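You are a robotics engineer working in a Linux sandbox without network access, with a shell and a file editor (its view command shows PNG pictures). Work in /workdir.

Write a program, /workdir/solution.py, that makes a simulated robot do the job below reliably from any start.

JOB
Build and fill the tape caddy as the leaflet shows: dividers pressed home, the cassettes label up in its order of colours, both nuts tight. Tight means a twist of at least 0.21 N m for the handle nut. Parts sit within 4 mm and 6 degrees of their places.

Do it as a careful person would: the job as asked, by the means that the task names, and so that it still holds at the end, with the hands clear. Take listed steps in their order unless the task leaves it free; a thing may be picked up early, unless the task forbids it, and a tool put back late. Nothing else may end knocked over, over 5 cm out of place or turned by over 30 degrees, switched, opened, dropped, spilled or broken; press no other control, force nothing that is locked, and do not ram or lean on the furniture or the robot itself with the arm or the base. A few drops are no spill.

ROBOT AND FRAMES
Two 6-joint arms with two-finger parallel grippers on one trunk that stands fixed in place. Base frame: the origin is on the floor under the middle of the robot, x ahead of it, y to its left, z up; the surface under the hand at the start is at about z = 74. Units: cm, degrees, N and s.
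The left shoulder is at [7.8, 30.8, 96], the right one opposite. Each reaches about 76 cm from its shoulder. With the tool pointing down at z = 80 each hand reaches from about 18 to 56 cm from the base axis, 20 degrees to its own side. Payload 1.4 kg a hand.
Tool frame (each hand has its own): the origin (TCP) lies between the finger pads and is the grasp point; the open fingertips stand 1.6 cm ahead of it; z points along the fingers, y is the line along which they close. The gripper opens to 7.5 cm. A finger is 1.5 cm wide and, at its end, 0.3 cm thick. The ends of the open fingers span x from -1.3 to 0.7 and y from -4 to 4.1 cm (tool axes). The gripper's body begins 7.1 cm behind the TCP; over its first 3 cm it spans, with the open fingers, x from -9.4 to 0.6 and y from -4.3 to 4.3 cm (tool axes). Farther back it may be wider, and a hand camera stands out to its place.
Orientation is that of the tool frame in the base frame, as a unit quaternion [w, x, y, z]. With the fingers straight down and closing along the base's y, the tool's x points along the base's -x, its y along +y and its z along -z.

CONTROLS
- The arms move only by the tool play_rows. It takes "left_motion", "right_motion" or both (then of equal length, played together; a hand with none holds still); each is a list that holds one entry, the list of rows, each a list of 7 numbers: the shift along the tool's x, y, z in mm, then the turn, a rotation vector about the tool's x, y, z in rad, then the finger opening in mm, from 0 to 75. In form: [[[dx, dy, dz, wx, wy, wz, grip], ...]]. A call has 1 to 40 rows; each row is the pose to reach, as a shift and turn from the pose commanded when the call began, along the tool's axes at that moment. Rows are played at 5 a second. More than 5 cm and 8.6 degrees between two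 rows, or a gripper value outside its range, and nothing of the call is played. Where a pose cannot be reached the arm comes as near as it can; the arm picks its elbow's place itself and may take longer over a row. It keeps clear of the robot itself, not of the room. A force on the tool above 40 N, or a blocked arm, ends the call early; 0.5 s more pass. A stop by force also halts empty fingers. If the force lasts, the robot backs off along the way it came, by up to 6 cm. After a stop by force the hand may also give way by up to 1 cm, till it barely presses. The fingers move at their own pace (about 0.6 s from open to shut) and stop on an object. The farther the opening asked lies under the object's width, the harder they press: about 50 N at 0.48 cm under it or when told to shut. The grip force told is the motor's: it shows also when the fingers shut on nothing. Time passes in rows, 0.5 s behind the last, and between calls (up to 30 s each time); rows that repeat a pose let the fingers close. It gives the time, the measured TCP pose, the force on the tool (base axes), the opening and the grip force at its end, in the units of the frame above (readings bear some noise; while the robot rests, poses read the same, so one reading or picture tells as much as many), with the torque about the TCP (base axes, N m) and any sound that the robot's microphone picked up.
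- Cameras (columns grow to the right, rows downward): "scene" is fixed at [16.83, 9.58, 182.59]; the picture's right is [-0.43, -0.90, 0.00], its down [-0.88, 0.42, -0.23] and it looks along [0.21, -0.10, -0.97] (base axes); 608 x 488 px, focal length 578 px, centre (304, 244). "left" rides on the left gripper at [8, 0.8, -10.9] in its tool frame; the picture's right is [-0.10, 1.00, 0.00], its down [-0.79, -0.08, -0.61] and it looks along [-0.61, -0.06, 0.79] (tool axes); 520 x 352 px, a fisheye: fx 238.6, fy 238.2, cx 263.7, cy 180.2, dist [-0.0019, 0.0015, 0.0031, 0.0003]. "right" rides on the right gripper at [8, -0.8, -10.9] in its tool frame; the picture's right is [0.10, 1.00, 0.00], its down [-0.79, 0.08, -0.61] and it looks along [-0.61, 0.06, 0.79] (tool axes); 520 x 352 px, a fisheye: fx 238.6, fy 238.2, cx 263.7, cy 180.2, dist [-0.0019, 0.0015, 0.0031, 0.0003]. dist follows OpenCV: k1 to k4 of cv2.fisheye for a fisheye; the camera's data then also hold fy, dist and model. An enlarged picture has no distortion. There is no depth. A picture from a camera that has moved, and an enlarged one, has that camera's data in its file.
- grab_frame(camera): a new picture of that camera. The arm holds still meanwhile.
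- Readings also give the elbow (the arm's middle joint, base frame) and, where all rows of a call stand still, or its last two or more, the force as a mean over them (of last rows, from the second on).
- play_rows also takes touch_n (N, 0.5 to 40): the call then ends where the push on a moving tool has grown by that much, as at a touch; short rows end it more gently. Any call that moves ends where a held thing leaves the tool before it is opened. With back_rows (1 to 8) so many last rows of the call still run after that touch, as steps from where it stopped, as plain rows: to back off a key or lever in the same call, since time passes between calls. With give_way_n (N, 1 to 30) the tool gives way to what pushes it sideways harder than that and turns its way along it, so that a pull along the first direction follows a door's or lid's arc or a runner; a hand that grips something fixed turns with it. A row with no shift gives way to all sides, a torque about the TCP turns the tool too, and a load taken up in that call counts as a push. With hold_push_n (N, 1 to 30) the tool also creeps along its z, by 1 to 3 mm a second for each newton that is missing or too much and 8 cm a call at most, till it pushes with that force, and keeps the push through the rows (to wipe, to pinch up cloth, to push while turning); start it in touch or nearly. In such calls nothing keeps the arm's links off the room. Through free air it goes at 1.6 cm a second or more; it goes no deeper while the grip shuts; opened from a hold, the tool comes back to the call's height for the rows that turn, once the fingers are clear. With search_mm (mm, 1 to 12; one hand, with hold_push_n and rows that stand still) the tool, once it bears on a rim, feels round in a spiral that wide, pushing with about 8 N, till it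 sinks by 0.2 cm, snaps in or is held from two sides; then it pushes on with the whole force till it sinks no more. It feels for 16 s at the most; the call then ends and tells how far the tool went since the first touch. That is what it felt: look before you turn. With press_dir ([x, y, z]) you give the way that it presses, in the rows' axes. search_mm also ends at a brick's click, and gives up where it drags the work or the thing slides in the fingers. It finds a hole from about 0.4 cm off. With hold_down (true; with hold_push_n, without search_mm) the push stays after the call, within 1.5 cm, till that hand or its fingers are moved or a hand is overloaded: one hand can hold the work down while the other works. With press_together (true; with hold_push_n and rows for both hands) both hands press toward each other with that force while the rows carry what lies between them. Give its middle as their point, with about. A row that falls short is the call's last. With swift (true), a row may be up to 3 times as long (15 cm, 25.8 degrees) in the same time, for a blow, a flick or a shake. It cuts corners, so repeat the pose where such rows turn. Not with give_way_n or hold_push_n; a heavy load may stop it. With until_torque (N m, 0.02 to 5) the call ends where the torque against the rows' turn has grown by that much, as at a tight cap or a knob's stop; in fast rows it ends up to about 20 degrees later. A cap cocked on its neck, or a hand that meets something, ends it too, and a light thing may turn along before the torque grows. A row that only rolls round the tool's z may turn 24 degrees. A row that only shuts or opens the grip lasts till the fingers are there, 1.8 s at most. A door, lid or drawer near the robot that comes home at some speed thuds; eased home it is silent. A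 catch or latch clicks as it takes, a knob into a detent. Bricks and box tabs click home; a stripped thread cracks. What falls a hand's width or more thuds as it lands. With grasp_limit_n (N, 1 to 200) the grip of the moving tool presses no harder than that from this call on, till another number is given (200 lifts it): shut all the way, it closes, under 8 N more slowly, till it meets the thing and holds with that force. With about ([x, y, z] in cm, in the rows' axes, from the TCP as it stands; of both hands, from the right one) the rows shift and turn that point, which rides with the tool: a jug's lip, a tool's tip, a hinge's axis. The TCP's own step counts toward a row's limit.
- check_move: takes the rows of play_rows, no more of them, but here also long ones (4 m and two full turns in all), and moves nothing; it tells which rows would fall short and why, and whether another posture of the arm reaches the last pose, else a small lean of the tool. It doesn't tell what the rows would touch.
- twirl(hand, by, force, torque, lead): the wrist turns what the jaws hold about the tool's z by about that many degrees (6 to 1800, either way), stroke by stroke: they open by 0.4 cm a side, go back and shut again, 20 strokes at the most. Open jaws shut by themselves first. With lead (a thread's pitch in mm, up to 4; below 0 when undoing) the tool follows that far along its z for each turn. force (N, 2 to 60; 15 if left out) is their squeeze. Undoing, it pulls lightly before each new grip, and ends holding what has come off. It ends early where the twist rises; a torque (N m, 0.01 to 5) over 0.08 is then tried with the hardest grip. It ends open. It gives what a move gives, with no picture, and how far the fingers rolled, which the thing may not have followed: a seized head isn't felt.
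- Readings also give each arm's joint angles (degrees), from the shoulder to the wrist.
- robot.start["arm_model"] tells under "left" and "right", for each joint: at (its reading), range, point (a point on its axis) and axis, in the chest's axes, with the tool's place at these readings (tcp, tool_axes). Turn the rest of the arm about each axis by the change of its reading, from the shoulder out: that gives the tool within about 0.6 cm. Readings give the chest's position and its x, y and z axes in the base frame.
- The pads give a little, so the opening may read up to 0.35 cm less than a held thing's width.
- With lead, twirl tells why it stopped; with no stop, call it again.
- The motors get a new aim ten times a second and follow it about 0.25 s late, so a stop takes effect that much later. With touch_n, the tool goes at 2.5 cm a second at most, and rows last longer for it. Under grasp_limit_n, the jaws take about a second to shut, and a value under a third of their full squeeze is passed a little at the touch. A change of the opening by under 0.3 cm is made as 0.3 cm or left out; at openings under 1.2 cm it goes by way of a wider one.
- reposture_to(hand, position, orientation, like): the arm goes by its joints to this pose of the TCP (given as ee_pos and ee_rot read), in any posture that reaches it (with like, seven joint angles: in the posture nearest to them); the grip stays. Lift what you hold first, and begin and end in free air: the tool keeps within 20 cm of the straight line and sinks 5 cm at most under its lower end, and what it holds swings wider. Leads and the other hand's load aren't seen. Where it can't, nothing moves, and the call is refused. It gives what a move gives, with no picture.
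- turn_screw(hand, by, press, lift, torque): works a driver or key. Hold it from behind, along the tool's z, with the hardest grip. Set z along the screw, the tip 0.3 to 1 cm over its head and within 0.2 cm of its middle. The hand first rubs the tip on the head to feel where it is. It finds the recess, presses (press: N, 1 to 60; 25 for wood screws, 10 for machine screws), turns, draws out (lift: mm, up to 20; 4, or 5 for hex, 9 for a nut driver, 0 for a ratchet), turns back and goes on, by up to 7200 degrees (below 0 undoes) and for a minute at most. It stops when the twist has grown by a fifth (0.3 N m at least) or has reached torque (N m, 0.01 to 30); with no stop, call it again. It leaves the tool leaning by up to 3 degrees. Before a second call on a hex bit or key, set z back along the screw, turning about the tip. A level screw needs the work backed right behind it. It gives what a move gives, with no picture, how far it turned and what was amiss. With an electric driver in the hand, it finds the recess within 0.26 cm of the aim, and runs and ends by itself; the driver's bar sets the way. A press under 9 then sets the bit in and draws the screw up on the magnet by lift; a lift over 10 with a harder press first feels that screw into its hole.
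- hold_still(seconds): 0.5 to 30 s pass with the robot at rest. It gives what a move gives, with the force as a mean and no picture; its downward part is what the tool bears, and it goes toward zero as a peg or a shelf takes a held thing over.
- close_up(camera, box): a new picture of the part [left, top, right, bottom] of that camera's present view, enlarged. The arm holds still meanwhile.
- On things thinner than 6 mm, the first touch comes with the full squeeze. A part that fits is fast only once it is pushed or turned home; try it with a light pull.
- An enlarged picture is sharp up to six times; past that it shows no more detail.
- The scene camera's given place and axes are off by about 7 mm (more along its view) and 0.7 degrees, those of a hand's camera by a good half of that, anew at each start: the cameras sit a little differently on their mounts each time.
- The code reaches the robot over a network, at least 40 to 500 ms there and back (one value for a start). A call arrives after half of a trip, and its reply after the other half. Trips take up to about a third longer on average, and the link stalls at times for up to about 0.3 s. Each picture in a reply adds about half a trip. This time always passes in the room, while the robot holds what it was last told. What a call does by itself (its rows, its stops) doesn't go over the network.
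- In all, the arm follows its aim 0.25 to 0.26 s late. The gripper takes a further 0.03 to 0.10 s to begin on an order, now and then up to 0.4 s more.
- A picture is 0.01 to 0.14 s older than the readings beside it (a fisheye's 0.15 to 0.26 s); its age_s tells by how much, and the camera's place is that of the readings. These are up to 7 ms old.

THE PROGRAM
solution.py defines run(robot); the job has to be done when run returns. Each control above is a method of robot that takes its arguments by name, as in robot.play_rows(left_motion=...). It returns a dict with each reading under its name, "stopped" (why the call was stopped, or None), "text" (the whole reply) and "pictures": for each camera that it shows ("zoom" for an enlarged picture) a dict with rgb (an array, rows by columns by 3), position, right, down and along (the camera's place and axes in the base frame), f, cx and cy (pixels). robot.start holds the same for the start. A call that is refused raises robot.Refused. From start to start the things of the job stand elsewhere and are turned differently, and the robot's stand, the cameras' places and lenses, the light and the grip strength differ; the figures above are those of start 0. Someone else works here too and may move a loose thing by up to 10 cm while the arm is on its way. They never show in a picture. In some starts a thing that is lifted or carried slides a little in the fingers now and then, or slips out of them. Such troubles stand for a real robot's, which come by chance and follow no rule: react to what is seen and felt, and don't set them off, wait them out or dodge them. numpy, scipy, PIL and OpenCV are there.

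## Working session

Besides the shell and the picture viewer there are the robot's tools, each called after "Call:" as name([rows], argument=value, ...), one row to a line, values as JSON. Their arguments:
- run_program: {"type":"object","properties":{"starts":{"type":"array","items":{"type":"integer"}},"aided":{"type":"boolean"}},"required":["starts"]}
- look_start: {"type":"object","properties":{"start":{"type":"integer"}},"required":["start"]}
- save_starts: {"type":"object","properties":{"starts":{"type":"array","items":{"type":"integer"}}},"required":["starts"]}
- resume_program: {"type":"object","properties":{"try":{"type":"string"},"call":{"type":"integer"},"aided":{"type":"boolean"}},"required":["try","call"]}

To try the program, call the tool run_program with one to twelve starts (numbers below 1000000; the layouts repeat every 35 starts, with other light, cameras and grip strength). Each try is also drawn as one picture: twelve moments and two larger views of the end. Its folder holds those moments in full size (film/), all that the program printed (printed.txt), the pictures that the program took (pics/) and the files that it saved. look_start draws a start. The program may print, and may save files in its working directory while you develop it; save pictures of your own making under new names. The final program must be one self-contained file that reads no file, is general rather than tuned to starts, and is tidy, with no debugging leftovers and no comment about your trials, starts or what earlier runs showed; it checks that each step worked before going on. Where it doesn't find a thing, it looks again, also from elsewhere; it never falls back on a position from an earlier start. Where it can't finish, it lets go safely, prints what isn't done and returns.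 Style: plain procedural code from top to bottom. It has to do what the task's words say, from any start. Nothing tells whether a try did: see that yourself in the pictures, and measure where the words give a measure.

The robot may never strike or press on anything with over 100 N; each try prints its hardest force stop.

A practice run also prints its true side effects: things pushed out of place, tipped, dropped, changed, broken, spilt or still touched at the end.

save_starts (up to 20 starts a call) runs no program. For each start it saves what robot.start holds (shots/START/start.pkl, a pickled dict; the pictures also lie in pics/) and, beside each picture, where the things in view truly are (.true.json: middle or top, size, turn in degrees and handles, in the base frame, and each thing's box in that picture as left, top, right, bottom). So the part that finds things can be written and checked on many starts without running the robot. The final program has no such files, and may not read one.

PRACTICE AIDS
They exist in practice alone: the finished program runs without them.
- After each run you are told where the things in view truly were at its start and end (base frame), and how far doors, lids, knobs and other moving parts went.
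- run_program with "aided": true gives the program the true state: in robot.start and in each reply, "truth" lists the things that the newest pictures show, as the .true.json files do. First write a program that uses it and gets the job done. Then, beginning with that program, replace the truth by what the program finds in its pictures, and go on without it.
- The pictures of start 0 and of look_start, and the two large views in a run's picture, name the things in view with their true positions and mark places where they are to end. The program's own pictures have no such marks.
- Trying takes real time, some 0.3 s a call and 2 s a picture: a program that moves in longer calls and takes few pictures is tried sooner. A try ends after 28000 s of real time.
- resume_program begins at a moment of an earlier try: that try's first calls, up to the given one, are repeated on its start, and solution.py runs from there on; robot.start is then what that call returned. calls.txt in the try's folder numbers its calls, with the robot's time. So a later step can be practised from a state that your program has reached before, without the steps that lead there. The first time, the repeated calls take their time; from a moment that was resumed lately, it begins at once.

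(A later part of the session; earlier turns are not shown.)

```bash
cd /workdir && ls && wc -l src/*.py && cat src/find.py
```

```text
build.py
dev.py
e.py
e1.py
e2.py
e3.py
e4.py
e5.py
ed.py
ev.sh
fb.py
fb1.py
fb2.py
fb3.py
fb4.py
fb5.py
final.py
gridov.py
lg.sh
lint.py
mont.py
ok.sh
old
pics
plot.py
replay.py
rng.sh
rstat.py
runs
rw.py
shots
show_truth.py
sim.py
solution.py
src
start0
sub.py
t1.py
t10.py
t11.py
t12.py
t13.py
t14.py
t15.py
t16.py
t17.py
t18.py
t19.py
t2.py
t20.py
t21.py
t22.py
t23.py
t24.py
t3.py
t30.py
t31.py
t32.py
t4.py
t40.py
t41.py
t42.py
t43.py
t5.py
t50.py
t51.py
t52.py
t53.py
t6.py
t60.py
t61.py
t62.py
t63.py
t64.py
t65.py
t7.py
t70.py
t71.py
t72.py
t8.py
t80.py
t81.py
t82.py
t83.py
t84.py
t85.py
t86.py
t87.py
t88.py
t89.py
t9.py
t90.py
t91.py
t92.py
t93.py
t94.py
t95.py
t96.py
t97.py
t98.py
t99.py
topview.py
v
   240 src/act.py
    54 src/cam.py
    58 src/coll.py
    40 src/devcal.py
    12 src/devcal_fn.py
    26 src/devjob.py
    39 src/devmove.py
    46 src/devrun.py
    17 src/devtruth.py
    94 src/drag.py
    67 src/exp0.py
    41 src/exp1.py
    32 src/exp10.py
    18 src/exp11.py
     9 src/exp12.py
    23 src/exp13.py
    14 src/exp14.py
     1 src/exp15.py
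     7 src/exp16.py
     8 src/exp17.py
     5 src/exp18.py
    31 src/exp2.py
    25 src/exp3.py
    18 src/exp4.py
     5 src/exp5.py
     8 src/exp6.py
    15 src/exp7.py
    17 src/exp8.py
    35 src/exp9.py
   290 src/find.py
   240 src/fit.py
    31 src/goal.py
   215 src/job.py
   166 src/kin.py
   313 src/look.py
   321 src/move.py
   149 src/parts.py
   215 src/plan.py
    97 src/screw.py
   110 src/shapes.py
   154 src/state.py
   209 src/survey.py
   130 src/track.py
  3645 total


# ---------------------------------------------------------------- finding things

# Colours against the table's own: log(red / green), log(blue / green) and log(green), each with its spread.
TONE = dict(table=((0, 0, -0.15), (0.09, 0.075, 0.75)), pale=((0.45, -0.28, 0.18), (0.09, 0.13, 0.36)),
            brown=((0.53, -0.16, -0.5), (0.14, 0.13, 0.42)), shade=((0.47, -0.28, -0.75), (0.2, 0.2, 0.85)),
            brass=((0.55, -1.05, -0.1), (0.25, 0.55, 0.8)), white=((0.28, 0.0, 0.3), (0.09, 0.1, 0.55)),
            cap=((-0.1, 0.5, -0.5), (0.25, 0.22, 0.8)), green=((-0.27, -0.5, 0.0), (0.22, 0.22, 0.7)),
            red=((1.25, -0.1, -0.7), (0.4, 0.2, 0.8)), blue=((-0.1, 0.5, -0.25), (0.22, 0.2, 0.7)),
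            yellow=((0.37, -1.0, 0.35), (0.12, 0.5, 0.6)), purple=((0.58, 0.58, -0.5), (0.22, 0.25, 0.7)),
            orange=((0.77, -0.68, 0.0), (0.18, 0.3, 0.6)), black=((0.28, 0.0, -0.8), (0.13, 0.13, 0.5)))
TONE.update(dict.fromkeys(("tray", "sticker", "steel"), ((0.28, 0.0, -0.2), (0.14, 0.14, 1.3))),
            gleam=((0.35, -0.12, 0.6), (0.12, 0.25, 0.35)), bleached=((0.29, -0.19, 0.32), (0.11, 0.1, 0.22)),
            plate=((0.54, -0.18, -0.6), (0.3, 0.33, 1.0)), flank=((0.47, -0.28, -0.95), (0.3, 0.28, 0.75)))
# The colours of a thing's top and those of its sides.
LOOKS = dict(base=("brown", "shade"), divider=("pale bleached", "shade"), handle=("pale bleached", "shade"),
             upright=("brown", "shade"), nut=("brass gleam", "brass"), bottle=("cap", "white"),
             leaflet=("white", "white"), rack=(" ".join(COLOURS[:6]), "tray"))
LEVEL, ASKEW = 0.03, 6.0


def pixel_grid(pic, step):
    h, w = pic["rgb"].shape[:2]
    return np.stack(np.meshgrid(np.arange(0.0, w, step), np.arange(0.0, h, step)), -1)


def on_plane(pic, uv, z):
    """Where the rays of pixels meet the level plane at height z; far away for those that never do."""
    C = where(pic["camera"] + " camera")
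    d = rays(pic, uv) @ C[:3, :3].T
    return C[:3, 3] + d * ((z - C[2, 3]) / np.minimum(d[..., 2], -1e-3))[..., None]


def tones(pic):
    """The picture's colours against the table's, which takes out the camera's brightness and colour cast."""
    if "tones" not in pic:
        rgb, P = smooth(pic, 0.8)[::4, ::4], on_plane(pic, pixel_grid(pic, 4), TABLE)
        r, g, b = np.moveaxis(rgb, -1, 0)
        table = (np.abs(P[..., 0] - 52) < 30) & (np.abs(P[..., 1]) < 55) & (g > 1.15 * r) & (b > r) & (g > 50)
        if table.mean() > 0.12 or pic["camera"] + " tint" not in ROOM:
            ROOM[pic["camera"] + " tint"] = np.median(rgb[table], 0) if table.any() else np.array(PAINT["table"])
        L = np.log((smooth(pic, 0.8) + 6) / (ROOM[pic["camera"] + " tint"] + 6)).astype(np.float32)
        pic["tones"] = np.stack([L[..., 0] - L[..., 1], L[..., 2] - L[..., 1], L[..., 1]], -1)
    return pic["tones"]


def likeness(tone, paint):
    """From 1 for the paint's own colour down to 0."""
    centre, spread = np.array(TONE[paint], np.float32)
    miss = np.sum(((tone - centre) / spread) ** 2, -1)
    if paint == "plate":  # In any light, brown wood that faces up is rosier than all other wood.
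        miss += (np.minimum(tone[..., 0] + tone[..., 1] - 0.37, 0) / 0.075) ** 2
    return 1 / (1 + miss ** 3 / 3)


def map_table(pic):
    """Widen the known outline of the table by what a picture shows of it. Tells whether it shows any."""
    bare = (likeness(tones(pic), "table") > 0.6) & (tones(pic)[..., 2] > -0.5)
    bare = cv2.morphologyEx(bare.astype(np.uint8), cv2.MORPH_OPEN, np.ones((7, 7)))[::3, ::3] > 0
    P = on_plane(pic, pixel_grid(pic, 3)[bare], TABLE)[:, :2]
    P = P[(np.abs(P[:, 0] - 62) < 48) & (np.abs(P[:, 1]) < 80)]
    if len(P) > 100:
        outer = ConvexHull(np.vstack([P, ROOM["outline"]]))
        ROOM["outline"], ROOM["sides"] = outer.points[outer.vertices], outer.equations
    return len(P) > 100


def table_margin(P):
    """How far points lie inside the table's outline, in front of or beside the leaflet and within reach."""
    margin = -(P[..., :2] @ ROOM["sides"][:, :2].T + ROOM["sides"][:, 2]).max(-1)
    if "leaflet" in THING:
        T = where("leaflet")
        back, aside = np.moveaxis((P[..., :2] - T[:2, 3]) @ unit(T[:2, :2].T).T, -1, 0)
        away = np.min([np.linalg.norm((P - ARM[hand]["foot"])[..., :2], axis=-1) for hand in HANDS], 0)
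        margin = np.min([margin, np.maximum(-7.5 - back, np.abs(aside) - 22), 80 - away], 0)
    return margin


def evidence(pic, kind, colour):
    """Three maps. For a thing's top and for its sides: up to 1 where a pixel has their colour and nothing known
    explains it, down to -1 where it shows something else that is known. The third has the distance to that.
    With the colour None, any colour will do."""
    tone, grid = tones(pic), pixel_grid(pic, 4)
    solids = [(T, s) for T, s in surroundings(pic) if s["paint"] != "pale" or s["kind"] == "box"]
    depth, index, normal = cast(0 * UP, rays(pic, grid).reshape(-1, 3), solids)
    paints = np.array([s["paint"] if s["paint"] in TONE else "" for _, s in solids] + ["table"])[index]
    paints[np.isin(paints, ("pale", "brown")) & (normal @ pic["up"] < 0.3)] = "flank"
    paints, depth = paints.reshape(grid.shape[:2]), depth.reshape(grid.shape[:2])
    beyond = (paints == "table") & (table_margin(on_plane(pic, grid, TABLE + 1)) < -3)
    off = ~in_view(pic, grid, -2) | beyond & (kind != "leaflet")

    def enlarge(cells, grow):
        cells = cv2.dilate(cells.astype(np.float32), np.ones((grow, grow)))
        return cv2.resize(cells, tone.shape[1::-1], interpolation=cv2.INTER_NEAREST)

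    def like(names):
        return np.max([likeness(tone + np.float32([0, 0, dimmed]), paint) for paint in names.split()
                       for dimmed in (0, 0.6)[:1 + (paint in COLOURS)]], 0)

    known, plate = like("table"), like("plate") * enlarge(paints == "brown", 4)
    for paint in set(paints.flat) - {"", "table", "brown"}:
        known = np.maximum(known, like(paint + " shade" * (paint == "pale")) * enlarge(paints == paint, 4))
    known = np.maximum(known, plate)
    top, side = map(like, LOOKS.get(kind, (colour or "sticker", "sticker")))
    motley = dict(rack=0.8, cassette=0.45).get(kind, 0) * (1 - like("pale bleached brown")) if colour else 0.7
    top = np.maximum(top, motley * (1 - known))
    blank = enlarge(off | (paints == ""), 2) > 0
    maps = [np.where(blank, 0, own - known - 0.2 * (1 - own) * (1 - known))
            for own in (top, np.maximum(side * (1 - plate), 0.85 * top))] + [enlarge(np.minimum(depth, 999), 2)]
    return np.pad(np.stack(maps, -1), ((1, 1), (1, 1), (0, 0))).astype(np.float32)


@lru_cache(None)
def skin(kind):
    """Points on a thing's surface, each with its normal times the area it stands for."""
    solids = dict(bottle=part_shape("bottle")[::2], rack=part_shape("rack")[:1] + [
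        box(RACK_SLOTS[3], [21.5, 10.9, 6.9], "mixed")]).get(kind, part_shape(kind, "mixed")[:1])
    points, normals = [], []
    for s in solids:
        half = s["half"]
        cell = np.sqrt(half @ np.roll(half, 1) * 8 / 150)
        for i in range(3):
            counts = np.where(np.arange(3) == i, 1, np.clip(np.round(2 * half / cell), 2, 26)).astype(int)
            P = np.stack(np.meshgrid(*[(np.arange(n) + 0.5) / n * 2 - 1 for n in counts]), -1).reshape(-1, 3)
            for sign in (-1, 1):
                P[:, i] = sign
                Q, N = P.copy(), np.tile(sign * np.eye(3)[i] * 4 * half.prod() / half[i] / len(P), (len(P), 1))
                if s["kind"] == "cone":
                    Q[:, :2] = unit(P[:, :2]) * np.abs(P[:, :2]).max(1, keepdims=True)
                    N = 0.8 * (N if i == 2 else Q * [1, 1, 0] * np.linalg.norm(N[0]))
                points.append(apply(s["T"], Q * half))
                normals.append(N)
    return np.vstack(points), np.vstack(normals)


def stances(kind):
    """The ways a thing may be found resting on the table, one for each that looks different."""
    if kind == "base":
        return [shift(TABLE * UP)]
    if kind == "leaflet":
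        return [pose(rot([0, 30 * DEG, 0]), (TABLE + 13.15) * UP)]
    turns = dict(divider=[(0, 90, 0), (0, 0, 0), (90, 0, 0)], upright=[(0, 0, 0), (0, 90, 0), (90, 0, 0)],
                 cassette=[(0, 90, 0), (0, 0, 0), (90, 0, 0)], handle=[(0, 0, 0), (90, 0, 0)],
                 bottle=[(0, 0, 0), (90, 0, 0)], nut=[(0, 0, 0), (90, 0, 0)]).get(kind, [(0, 0, 0)])
    turns = [rot(np.radians(turn)) for turn in turns]
    return [pose(R, UP * (TABLE + np.abs(R[2]) @ SIZE[kind] / 2)) for R in turns]


def explained(pic, maps, kind, T):
    """For poses of a thing: the area of the picture that it would explain there, and all that it covers."""
    (points, normals), C = skin(kind), where(pic["camera"] + " camera")
    _, y, z = np.abs(points).T
    top = dict(bottle=points[:, 2] > 2.3, cassette=(y > 4.5) | (z > 2.6) & ((z < 3.4) | (y > 3.2))).get(
        kind, T[:, 2, :3] @ unit(normals).T > 0.45)
    nearness, T = (C[2, 3] - TABLE) / np.maximum(C[2, 3] - T[:, 2:3, 3], 5), inv(C) @ T
    turn = np.swapaxes(T[:, :3, :3], 1, 2)
    P = points @ turn + T[:, None, :3, 3]
    dist, values = np.linalg.norm(P, axis=-1), pick_pixels(maps, project(pic, P) + 1)
    area = np.maximum(-np.sum(P * (normals @ turn), -1), 0) / dist * nearness ** 2
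    return np.sum(area * (dist < values[..., 2] + 0.5) * np.where(top, values[..., 0], values[..., 1]), 1), area.sum(1)


def relief(near):
    """A function that lets poses of a part come down on the known things round a point."""
    steps = np.arange(-30, 30, 0.3)
    sky = np.stack([*np.meshgrid(near[0] + steps, near[1] + steps), np.full((200, 200), TABLE + 20)], -1).reshape(-1, 3)
    solids = [pair for name, thing in THING.items() if name != "leaflet" and PARENT[name] not in HANDS
              for pair in spread_out(thing["shape"], where(name))]
    heights = np.maximum(20 - cast(sky, np.tile(-UP, (len(sky), 1)), solids)[0], 0).reshape(200, 200)
    heights = cv2.erode(heights.astype(np.float32), np.ones((3, 3)))

    def come_down(kind, T):
        P = place_balls(T, part_balls(kind))[..., :3]
        return up((TABLE + pick_pixels(heights, (P[..., :2] - near[:2] + 30) / 0.3) - P[..., 2]).max(1)) @ T

    return come_down


def climb(pic, maps, kind, T, come_down=None):
    """Improve a guess by trial, on its level or else lying anyhow, on dowels or in a slot too.
    Gives the area explained, its share and the pose."""
    size = np.abs(skin(kind)[0]).max()
    for width in np.geomspace(1, 0.1, 20 if come_down else 10):
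        d = width * RANDOM.standard_normal((70, 6)) * np.repeat([0.25 * size ** 0.8, 0.5 / size ** 0.4], 3)
        d[:, 2:5] *= bool(come_down)
        d[0] = 0
        tries = pose(Rotation.from_rotvec(d[:, 3:]).as_matrix() @ T[:3, :3], T[:3, 3] + d[:, :3])
        if come_down:
            resting = come_down(kind, tries)[:, 2, 3]
            tries[:, 2, 3] = np.clip(tries[:, 2, 3], resting - 1.5 * (kind == "cassette"), resting + 1.1)
        gain, area = explained(pic, maps, kind, tries)
        T = tries[np.argmax(gain)]
    return gain.max(), gain.max() / area[np.argmax(gain)], T


def over_base(T):
    return "base" in THING and (np.abs((inv(where("base")) @ T)[:2, 3]) < np.array(SIZE["base"][:2]) / 2).all()


def guesses(pic, kind, colour, near=None, reach=np.inf, count=4, fallen=False):
    """The poses at which a thing of this kind best explains what is unexplained in a picture, best first, each with
    the degrees by which it may lean. A fallen thing may also lie on the base, anyhow on others or in a seat."""
    maps, found = evidence(pic, kind, colour), []
    seeds = np.argwhere(cv2.blur(maps[1:-1, 1:-1, 0], (3, 3)) > 0.55)[:, ::-1].astype(float)
    size = np.abs(skin(kind)[0]).max()
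    for floor, stance in [(z, T) for z in (0, PLATE)[:1 + fallen] for T in stances(kind)] + [(None, None)] * fallen:
        if stance is None:
            top = TABLE + RANDOM.uniform(1, 10, len(seeds))
        else:
            top = stance[2, 3] if kind == "leaflet" else floor + apply(stance, skin(kind)[0])[:, 2].max()
        P = on_plane(pic, seeds, top)
        P = P[(table_margin(P) > -2) & (np.linalg.norm(P[:, :2] - (0 if near is None else near[:2]), axis=1) < reach)]
        if floor:
            P = P[(np.abs(apply(inv(where("base")), P)[:, :2]) < np.array(SIZE["base"][:2]) / 2).all(1)]
        if len(P) < 4:
            continue
        P = P[np.unique(np.round(P[:, :2] / min(size / 4, 2.0)), axis=0, return_index=True)[1]]
        P = P[RANDOM.integers(len(P), size=6000 if stance is None else min(60 * len(P), 2400))] * [1, 1, 0]
        T, come_down = shift(P) @ spin(RANDOM.uniform(-1, 1, len(P)) * (0.8 if kind == "leaflet" else np.pi)), None
        if stance is None:
            leans = Rotation.from_rotvec(RANDOM.normal(0, 0.3, (len(P), 3)) * RANDOM.random((len(P), 1))).as_matrix()
            come_down = relief(near)
            T = come_down(kind, T @ pose(leans, 0 * UP) @ pose(np.array(stances(kind))[RANDOM.integers(
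                len(stances(kind)), size=len(P)), :3, :3], 0 * UP))
        else:
            T = up(floor) @ T @ stance
        score = explained(pic, maps, kind, T)[0]
        for k in range(count + 4 * (stance is None)):
            if score.max() > 0:
                best, apart = T[np.argmax(score)], (0.15 if stance is None and k < 4 else 0.8) * size
                score[np.linalg.norm(T[:, :2, 3] - best[:2, 3], axis=1) < apart] = 0
                gain, share, best = climb(pic, maps, kind, best, come_down)
                if stance is None:
                    found.append((0.88 * gain, share, best, ASKEW))
                elif over_base(best) == bool(floor):
                    found.append((gain, share, best, ASKEW / 3 if floor else LEVEL))
    if fallen:
        proud = dict(divider=(0.3, 1.1), upright=(0, 1.1)).get(kind, [0])
        slots = [where("base") @ shift([x, 0, SEAT[kind] + z]) for x in SEATS_AT[kind] for z in proud]
        slots += [where("rack") @ shift(slot) for slot in RACK_SLOTS if kind == "cassette"]
        for T, gain, area in zip(slots, *explained(pic, maps, kind, np.array(slots))):
            found.append((1.5 * gain, 4 * gain / area, T, ASKEW / 3))
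    found = [guess for guess in found if guess[1] > (0.15 if fallen else 0.3) and table_margin(guess[2][:3, 3]) > -0.5]
    found.sort(key=lambda guess: -guess[0])
    log("guesses", kind, [(round(float(g), 1), round(float(q), 2), T[:3, 3].round(1).tolist(), lean) for g, q, T, lean in found[:4]])
    return [guess[2:] for guess in found]


def suppose(pic, name, T, lean):
    """Enter a thing at a pose that was guessed from a picture."""
    add_thing(name, T, level_cov(T, 8.0, 25, 1.0 if name == "leaflet" else lean))
    camera, size = pic["camera"] + " camera", THING[name]["shape"][0]["reach"]
    sight = unit(relative(name, camera)[0][:3, 3])
    noise = variances(0.15 + 0.05 * size, 2 + 12 / size + lean)
    noise[:3, :3] += 9.0 * np.outer(sight, sight)
    tie(name, camera, noise)


def find_in(pic, name, by_shape=False):
    """Look for a thing in a picture and check each guess in an enlarged one. Tells whether it was found."""
    kind, colour, fallen, tried = kind_of(name), None if by_shape else name, name in LAST_SEEN, []
    least = dict(base=0.6, rack=0.6, leaflet=0.52, bottle=0.58).get(kind, 0.62 if fallen else 0.7)
    found = guesses(pic, kind, colour, LAST_SEEN[name], 24, fallen=True) if fallen else []
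    for T, lean in found + guesses(pic, kind, colour):
        if len(tried) == 4 or any(np.linalg.norm(T[:2, 3] - p) < 2.5 for p in tried):
            continue
        tried.append(T[:2, 3])
        suppose(pic, name, T, lean)
        corners, size = corners_of(name), THING.pop(name)["shape"][0]["reach"]
        close = snapshot(pic["camera"], corners, 25 if fallen else 10)
        options = guesses(close, kind, colour, T[:3, 3], size + 2, 1, fallen)[:5 if fallen else 2]
        options += [(G @ (FLIP if kind == "nut" else spin(np.pi)), lean) for G, lean in options
                    if kind == "base" or kind == "nut" and fallen]
        options += [(G @ shift([x, 0, 0]), lean) for G, lean in options if kind == "rack" for x in (-1.5, 1.5, -3, 3)]
        marks = []
        for G, lean in options:
            suppose(close, name, G, lean)
            fit = fit_thing(close, name)
            rank = 0 if kind in FIXTURES else len(marks)
            marks.append(fit["share"] * min(fit["count"] / 25, 1) - 0.01 * lean - 0.02 * rank)
        log("marks", name, np.array(marks))
        if marks and max(marks) > least:
            suppose(close, name, *options[np.argmax(marks)])
            believe(fit_thing(close, name))
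            read_ends(close, name)
            THING[name]["in sight"] = pic["camera"] == "scene"
            return True
        THING.pop(name, None)
    return False
```

```bash
cd /workdir && cat src/fit.py src/job.py
```

```text
# ---------------------------------------------------------------- fitting a part to the base

def lower_corners(name):
    corners = corners_of(name)
    return corners[np.argsort(corners[:, 2])[:4]]


def doubt(name):
    """The standard error, sideways, of a held part's lower corners against the base."""
    T, _, cov = relative("base", name)
    J = [T[:2, :3] @ np.c_[np.eye(3), -np.cross(np.eye(3), p)] for p in apply(inv(where(name)), lower_corners(name))]
    return max(np.linalg.eigvalsh(j @ cov @ j.T).max() for j in J) ** 0.5


def tool_for(name, seat, height=0.0):
    """The tool's pose that holds a part so high over its seat."""
    return up(height) @ where("base") @ seat @ inv(VALUE[name])


def height_over(name, seat):
    return relative("base", name)[0][2, 3] - seat[2, 3] + bent(PARENT[name])


def watch(name, seat):
    """Bring the free hand's camera to where it sees a held part from the side. Tells whether it got there."""
    hand, points = PARENT[name], corners_of(name)
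    own = unit((points.mean(0) - where(hand + " camera")[:3, 3]) * [1, 1, 0])
    ARM[hand]["claims"] = [solve_exactly(hand, tool_for(name, seat, h)) for h in (0, 3)]
    ARM[other(hand)]["grip"] = 75.0
    q = find_view(other(hand), points, (20, 34), lambda sight: 3 * (sight @ own) ** 2, [name], (15, 60))
    there = q is not None and go(other(hand), q)
    ARM[hand]["claims"] = []
    return there


def sight_in(name, seat, cameras):
    """Measure where a part stands against the base. Tells whether the base is still in its place."""
    beside = [n for n in riders("base") if kind_of(n) == "divider" and 1 < abs(VALUE[n][0, 3] - seat[0, 3]) < 4]
    for camera in cameras:
        points = np.vstack([corners_of(name), lower_corners(name) - 2.0 * UP])
        if look(camera, ["base"], points, 200 if camera in HANDS else 90)["base"] is False and not in_place("base"):
            return False
        look(camera, ["base", *beside, name], points, 20 if camera in HANDS else 40)
        log("sighted", camera, "doubt %.3f" % doubt(name), offset(seat, relative("base", name)[0]) * [1, 1, 1, 57, 57, 57])
    return True


def bear_down(hand, point, forces, depth):
    """Push a point of the tool straight down, harder and harder, till something snaps or gives way by depth.
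    Tells whether it did either."""
    top, rest, snaps = apply(where(hand), point)[2] + bent(hand), ARM[hand]["joints"], ROOM["snaps"]
    for force in forces:
        reply = push(hand, rest, point, force)
        sunk = top - apply(where(hand), point)[2] - bent(hand)
        done = ROOM["snaps"] > snaps or sunk > depth
        log("push", force, sunk, ARM[hand]["force"], reply.get("heard"))
        if done or reply["stopped"] or ARM[hand]["force"][2] > 31:
            break
    relax(hand)
    return done


def press_top(hand, name, most):
    """Press on the middle of a part's top with the shut fingertips, which hover over it."""
    set_grip(hand, 0, grasp_limit_n=20)
    R = where(hand)[:3, :3]
    tip = np.array([-np.clip(4 * R[2, 0], -0.55, 0.55), 0, 1.6])
    top = where(name)[:3, 3] * [1, 1, 0] + corners_of(name)[:, 2].max() * UP
    T = pose(R, top - R @ tip)
    if workable(hand, T, PICK_PATH[:1], name, 0.0):
        nudge(hand, up(0.7) @ T)
        settle(hand, up(0.7) @ T, tip[None], 0.1)
        free = feel(hand)
        for _ in range(8):
            sink(hand, 0.25, 0.2, T)
            if touching(hand, free):
                bear_down(hand, tip, range(6, most, 4), 1.2)
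                break
        rise(hand, 2.5)
    set_grip(hand, 4)


def astray(pic, name, seat):
    """Match a part in its seat and as if caught on what it has to pass. Gives the best match's share of edges and
    how far that lies from the seat, as a share of what is allowed, or None if the picture can't tell."""
    caught = [(RAIL / 2, 0.083), (RAIL / 2, -0.083)] if kind_of(name) == "cassette" else [(1.1, 0)]
    fits = []
    for z, lean in caught + [(0, 0)]:
        set_block(name, up(z) @ seat @ pose(rot([lean, 0, 0]), 0 * UP), variances([0.1, 0.25, 0.2], [2, 2, 1]), "base")
        fit = fit_thing(pic, name)
        miss = offset(seat, moved(VALUE[name], fit["change"])) / [0.4, 0.55, 0.35, 3.2 * DEG, 5.5 * DEG, 5.5 * DEG]
        fits.append((fit["share"] - 0.03 * (z > 0), np.abs(miss).max()))
    log("inspected", name, pic["camera"], np.array(fits).ravel(), fit["count"], miss)
    if vanished(pic, name) or fit["count"] > 27 and max(fits)[0] < 0.4:
        return 0.0, np.inf
    if fit["count"] < 12 or max(fits)[0] < 0.55:
        return None
    set_block(name, seat, variances([0.08, 0.1, 0.05], [0.5, 2, 1]), "base")
    track(pic, name)
    keep(pic, [name])
    return max(fits)


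def inspect(name, seat, hand):
    """Look from the side whether a part sits on its seat. If it doesn't, it counts as loose again."""
    sights, good, bad, length = [], 0, 0, where(name)[:3, np.argmax(SIZE[kind_of(name)][:2])]
    for camera, distances in ((hand, (16, 28)), (other(hand), (18, 34)), (hand, (22, 36)), (other(hand), (24, 40))):
        if abs(good - bad) < 2 and take_view(camera, corners_of(name), distances, hidden=[name], slopes=(25, 55),
                                             liking=lambda sight: unlike(sights)(sight) + 5 * (sight @ length) ** 2):
            sights.append(sight_line(camera, where(name)[:3, 3]))
            if look(camera, ["base"], corners_of(name), 200)["base"] is False and not in_place("base"):
                relocate("base")
                continue
            seen = astray(snapshot(camera, corners_of(name), 20), name, seat)
            if seen:
                good += (seen[1] < 1) * (2 if seen[0] > 0.85 and seen[1] < 0.6 else 1)
                bad += seen[1] >= 1
    if bad > good:
        attach(name, None)
        loosen(name, variances(0.3, 4))
    return bad <= good


def finish(name, seat, snaps):
    """Press a divider home, let go of the part and check it. Tells whether it sits as it should."""
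    hand, kind = PARENT[name], THING[name]["kind"]
    if kind == "divider" and ROOM["snaps"] == snaps:
        bear_down(hand, VALUE[name][:3, 3], range(8, 32, 4), 0.7)
    play_left = variances([0.08, 0.08, 0.2], [1, 1, 30 if kind in ROUND else 0.8])
    let_go(name, "base", seat, play_left / 12 if ROOM["snaps"] > snaps else play_left)
    for _ in range(3):
        if kind == "divider" and ROOM["snaps"] == snaps and sight_in(name, seat, [hand]):
            press_top(hand, name, 48)
    log("FITTED", name, ROOM["snaps"] - snaps, offset(seat, VALUE[name]) * [10, 10, 10, 57, 57, 57])
    return kind == "nut" or kind == "divider" and ROOM["snaps"] > snaps or inspect(name, seat, hand)


def line_up(name, seat, height, off, tolerance):
    """Hold a part so high over its seat and so far off its line."""
    hand, T = PARENT[name], shift(off) @ tool_for(name, seat, height)
    if holding(name):
        settle(hand, T, apply(inv(where(hand)), lower_corners(name)), tolerance)


def lower(name, seat, gate, floor, off):
    """Lower a held part past the height of a gate, at first so far off its line, till it is down to the floor
    or something stops it or pushes it aside. Tells whether it got all the way."""
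    hand, kind = PARENT[name], THING[name]["kind"]
    free, leeway = feel(hand), 0.27 if kind == "cassette" and not floor else 0.45
    for _ in range(36):
        height, aside = height_over(name, seat), offset(seat, relative("base", name)[0])[:2]
        if not holding(name) or height < floor - 0.12:
            break
        if height > 0.3 and np.linalg.norm(aside) > leeway + np.linalg.norm(off):
            log("ASIDE", aside)
            return False
        if touching(hand, free):
            if height < 0.4 or kind == "cassette" or not bear_down(hand, VALUE[name][:3, 3], (5, 10), 0.3):
                break
            continue
        guided = height < gate - 0.5
        depth = np.clip(height - max(floor, 1.5), 0.3, 1.3) if guided else 0.28
        sink(hand, depth, 0.3, shift(off * (not guided)) @ tool_for(name, seat))
        log("sink", lag(hand), ARM[hand]["force"], offset(seat, relative("base", name)[0]) * [10, 10, 10, 57, 57, 57])
    return holding(name) and height_over(name, seat) < floor + dict(cassette=0.25, nut=0.3).get(kind, 0.45)


def pass_gate(name, seat, gate, floor, ways):
    """Bring a held part down past the height at which it could catch on something; where it does, measure again
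    and try a little to each side, in two ways. Tells whether it got down to the floor."""
    hand, (a, b) = PARENT[name], 0.15 * np.array(ways)
    for attempt, off in enumerate([0 * a, 0 * a, a, -a, 0 * a, b, -b]):
        if not holding(name) or lag(hand) > 1 and height_over(name, seat) > gate + 1.3:
            return False
        if not off.any():
            if not sight_in(name, seat, [hand, "scene"]):
                return False
            unsure = attempt or doubt(name) > 0.03 or leap(THING[name]["gripped"], VALUE[name]) > 0.5
            if unsure and watch(name, seat) and not sight_in(name, seat, [other(hand)]):
                return False
        if np.abs(offset(seat, relative("base", name)[0]) / [1.5, 1.5, np.inf, 0.2, 0.2, 0.4]).max() > 1:
            log("ASKEW")
            return False
        off = where("base")[:3, :2] @ off
        line_up(name, seat, gate + 0.35, off, 0.06)
        if lower(name, seat, gate, floor, off):
            return True
        if not holding(name) or height_over(name, seat) > gate + 1.3:
            return False
        log("BLOCKED", name, height_over(name, seat))
        sink(hand, min(height_over(name, seat) - gate - 0.55, 0) - max(lag(hand), 0.2))
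        loosen("base", slack("base", 0.05, 0.15))
        if holding(name):
            check_hold(name)
    return False


def fit(name, seat):
    """Lower a held part into its seat, given in the base's frame, and let go. Tells whether it went home."""
    hand, kind, snaps = PARENT[name], THING[name]["kind"], ROOM["snaps"]
    beside = kind == "cassette" and abs(seat[0, 3] - MIDDLE) > 2.5 * PITCH
    aside = where("base")[:3, 0] * np.sign(MIDDLE - seat[0, 3]) * beside
    q = solve_exactly(hand, shift(1.2 * aside) @ tool_for(name, seat, HOVER[kind]))
    there = approach(hand, q, [solve_exactly(hand, tool_for(name, seat))])
    if not (check_hold(name) and there and sight_in(name, seat, [hand])):
        return False
    path = fitting_path(kind, where("base") @ seat)
    if not workable(hand, tool_for(name, seat), path, name, opening_for(kind, THING[name]["width"])):
        log("not workable")
        return False
    line_up(name, seat, HOVER[kind], aside, 0.25)
    nudge(hand, shift(0.35 * aside) @ tool_for(name, seat, ENTRY[kind] + 0.55), 0.8)
    gates = [(ENTRY[kind], 0, [(0, 1), (1, 0)])]
    if kind == "cassette":
        gates = [(ENTRY[kind], RAIL + 0.6, [(1, 0), (2, 0)]), (RAIL, 0, [(0, 1), (0, 2)])]
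    if all(pass_gate(name, seat, *gate) for gate in gates):
        return finish(name, seat, snaps)
    rise(hand, max(HOVER[kind] - height_over(name, seat), 1.5))
    check_hold(name)
    return False


def orient(name):
    """Look at a part's end faces till it is known which one has the dowel holes or the label."""
    kind, sights = THING[name]["kind"], []
    for k in range(8):
        if name not in THING or THING[name].get("oriented") or ROOM["moved"]:
            break
        T = where(name)
        hand = nearer_hand(T[:3, 3]) if k % 4 < 3 else other(nearer_hand(T[:3, 3]))
        side = np.sign(T[2, 2] if abs(T[2, 2]) > 0.7 else (-1) ** k * T[:3, 2] @ (ARM[hand]["foot"] - T[:3, 3]))
        face = apply(T, [(0, s * y, side * SIZE[kind][2] / 2) for y in MARKED[kind] for s in (-1, 1)])
        if take_view(hand, face, (16, 32), hidden=[name], slopes=(20, 88),
                     liking=lambda s: 15 * np.maximum(0.68 + side * s @ T[:3, 2], 0) + 0.3 * unlike(sights)(s)):
            sights.append(sight_line(hand, T[:3, 3]))
            if check_things(hand, [name], border=90, neighbours=True) and not THING[name].get("oriented"):
                check_things(hand, [name], border=15)
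    return name in THING and "oriented" in THING[name] and not ROOM["moved"]


# ---------------------------------------------------------------- the job

PATIENCE = 7200.0


def refresh():
    """Check that all loose things still are where they were, and find those that aren't."""
    if not any(ARM[hand]["held"] for hand in HANDS):
        check_table()
    for name in sorted(ROOM["moved"], key=lambda name: (name not in FIXTURES, name)):
        if name in FIXTURES:
            relocate(name)
        else:
            search([name])
    ROOM["moved"].clear()


def loose_parts():
    return [name for name in THING if PARENT[name] is None and name not in FIXTURES]


def caddy_space(height):
    """The box that the caddy fills once it is built up to this height, with a margin."""
    return where("base") @ shift([MIDDLE, 0, height / 2]), np.array([ROD + 2.0, 6.4, height / 2 + 0.8])


def set_aside(name, in_front=0.0):
    """Move a part, held or not, to a free place on the table, leaving so much room in front of the base.
    Tells whether that worked."""
    middle, half = caddy_space(ROD_TOP)
    spaces = [(middle, half), (shift(-in_front * AHEAD) @ middle, half)]
    for attempt in range(4):
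        if name not in THING:
            return False
        if attempt == 2 and holding(name):
            rise(PARENT[name], 5)
        poses = table_poses(THING[name]["kind"], obstacles([name]) + spaces, 4 + 3 * attempt)
        steady = min([toll for _, toll, _, _ in poses], default=0) + 0.07 * (1 + attempt)
        goals = [T for T, toll, _, _ in poses if toll < steady]
        path = list(up(0.3 * attempt * holding(name)) @ PICK_PATH)
        steps = plan_transfer(name, goals, path, spots=0, whim=0.25 * attempt) if goals else []
        log("ASIDE PLAN", name, [(s[0], float(s[3]), s[4][:3, 3].round(1).tolist()) for s in steps])
        if steps and (holding(name) or pick(name, *steps[0][:4])) and put(name, steps[0][4]):
            return True
        refresh()
    return False


def lay_down(hand):
    """Lower what a hand holds till it touches, and let go of it there."""
    name, free = ARM[hand]["held"], feel(hand)
    for _ in range(80):
        if holding(name) and not touching(hand, free):
            sink(hand, 0.5)
    if name:
        let_go(name, None, where(name), variances(1.0, 10))


def clear_way(name, x):
    """Set aside a loose part that keeps the hands from this part or from its seat, or else draw the part closer.
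    Tells whether anything was moved."""
    ends = np.array([where(name)[:3, 3], apply(where("base"), [x, 0, PLATE])])
    near = sorted((n for n in loose_parts() if n != name), key=lambda n: box_gap(ends, *blocks_of(n)[0]).min())
    for group in [[n] for n in near[:4]] + [near[:3], near]:
        if plan_fitting(name, x, without=group) and any(set_aside(n) for n in group):
            return True
    return name in THING and not can_pick(name, obstacles([name])) and hook(name)


def draw_base(limit=np.inf):
    """Draw the base closer, a few cm at a time and keeping it square, while the hands hardly reach its high seats
    or it stands farther ahead than the limit."""
    def cost(T):
        return strain(T) + 8 * max(T[0, 3] - limit, 0) + (T[0, 0] / 0.07) ** 2

    for _ in range(12):
        T, fixed = where("base"), obstacles(["base", *riders("base"), *loose_parts()])
        if not strain(T) and T[0, 3] < limit + 0.5:
            break
        pulls = [(x, across, along) for x in RODS for across in (0, 2.5, 4.5) for along in (0, 3, -3)]
        gain, pull = max([(cost(T) - cost(base_motion(*pull) @ T), pull) for pull in pulls
                          if stays_clear("base", base_motion(*pull), fixed)], default=(0, None))
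        if gain < 1:
            break
        ahead = [name for name in loose_parts() if not stays_clear("base", base_motion(*pull), blocks_of(name))]
        if not (any(set_aside(name, 8) for name in ahead) if ahead else drag_base(*pull)) and not ROOM["moved"]:
            break
        refresh()


def make_room(names, height):
    """Move those of the parts away that the caddy would shut in once it is built up to this height."""
    for name in names:
        for attempt in range(7):
            if name not in loose_parts() or can_pick(name, obstacles([name]) + [caddy_space(height)]):
                break
            log("SHUT IN", name)
            if can_pick(name, obstacles([name])) and set_aside(name):
                break
            if not hook(name) and not ROOM["moved"] and attempt:
                x, y, _ = where(name)[:3, 3] - where("base")[:3, 3]
                if not (0 < x < 17 and abs(y) < 20) or PARENT.get("handle") == "base":
                    break
                draw_base(where("base")[0, 3] - 4)
            refresh()


def install(name, x, insist):
    """Bring a part to its seat at x along the base, with as many regrasps as it takes, and if it is a nut,
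    tighten it. Tells whether that is done."""
    setbacks = misfits = 0
    while setbacks < 10 and ROOM["clock"] < PATIENCE:
        refresh()
        if name not in THING and not search([name]):
            return False
        if PARENT[name] != "base":
            if THING[name]["kind"] in MARKED and not orient(name):
                setbacks += 1 if ROOM["moved"] else 4
                continue
            steps = plan_fitting(name, x, whim=0.25 * setbacks)
            log("PLAN", name, 0.0, [(s[0], float(s[3]), s[4][:3, 3].round(1).tolist()) for s in steps])
            if not steps:
                if not (set_aside(name) if holding(name) else insist and clear_way(name, x)):
                    return False
                setbacks += 1
                continue
            seat = inv(where("base")) @ steps[-1][4]
            if not holding(name) and not pick(name, *steps[0][:4]):
                log("SETBACK pick")
                setbacks += 1
                continue
            if len(steps) > 1:
                setbacks += 0.3 if put(name, steps[0][4]) else 1
                continue
            if not fit(name, seat):
                log("SETBACK fit")
                setbacks, misfits = setbacks + 1, misfits + (not ROOM["moved"])
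                if misfits == 2 and holding(name) and set_aside(name):
                    THING[name].pop("oriented", None)
                misfits %= 2
                continue
        if name not in NUTS or tighten(name, 0.1 * setbacks):
            return True
        setbacks += 1
    return False


def do_step(names, seats):
    """Fit like parts to their seats, each to one that is near it. Gives the names of those left over."""
    tries, seats = {name: [] for name in names}, list(seats)

    def trouble(name, x):
        miss = np.sum((relative("base", name)[0][:2, 3] - [x, 0]) ** 2) if name in THING else 1e4
        return 1e6 * miss if name in riders("base") else miss + 1e4 * tries[name].count(x)

    while tries:
        names = list(tries)
        cost = np.array([[trouble(name, x) for x in seats] for name in names])
        failures, _, name, x = min((len(tries[names[i]]), cost[i, k], names[i], seats[k])
                                   for i, k in zip(*linear_sum_assignment(cost)))
        if failures == 3:
            break
        if install(name, x, failures > 0):
            del tries[name]
            seats.remove(x)
            log("DONE", name)
        else:
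            log("FAILED", name)
            tries[name].append(x)
            if holding(name) and not set_aside(name) and holding(name):
                lay_down(PARENT[name])
        checkpoint()
    return list(tries)


def steps_for(order):
    """The leaflet's steps: the parts, their seats along the base and the height that the caddy then has."""
    return [(DIVIDERS, SEATS_AT["divider"], PLATE + 3.8), (UPRIGHTS, RODS, PLATE + 10.5),
            *[([colour], [x], PLATE + 10.5) for colour, x in zip(order, SEATS_AT["cassette"])],
            (["handle"], [MIDDLE], PLATE + 12.1), (NUTS, RODS, ROD_TOP), (["bottle"], [RECESS], ROD_TOP)]


def clear_hands():
    """Put down whatever is still in a hand and take both arms out of the way."""
    for hand in HANDS:
        with suppress(LINK["robot"].Refused, LookupError):
            if holding(ARM[hand]["held"]):
                set_aside(ARM[hand]["held"])
        with suppress(LINK["robot"].Refused):
            lay_down(hand)
    for hand in HANDS * 2:
        with suppress(LINK["robot"].Refused):
            park(hand)


def run(robot):
    LINK["robot"] = robot
    start_filter(robot.start)
    undone = DIVIDERS + UPRIGHTS + list(COLOURS) + ["handle"] + NUTS + ["bottle"]
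    try:
        order = survey()
        for names, seats, height in steps_for(order) if order else []:
            if "handle" in undone:
                draw_base()
            make_room([name for name in undone if name not in names], height)
            left = do_step(names, seats)
            undone = [name for name in undone if name in left or name not in names]
            if left:
                break
    except (robot.Refused, LookupError) as trouble:
        print("Stopped early:", trouble)
    clear_hands()
    print("Not done: " + ", ".join(undone) if undone else "The caddy is built and filled.")
```

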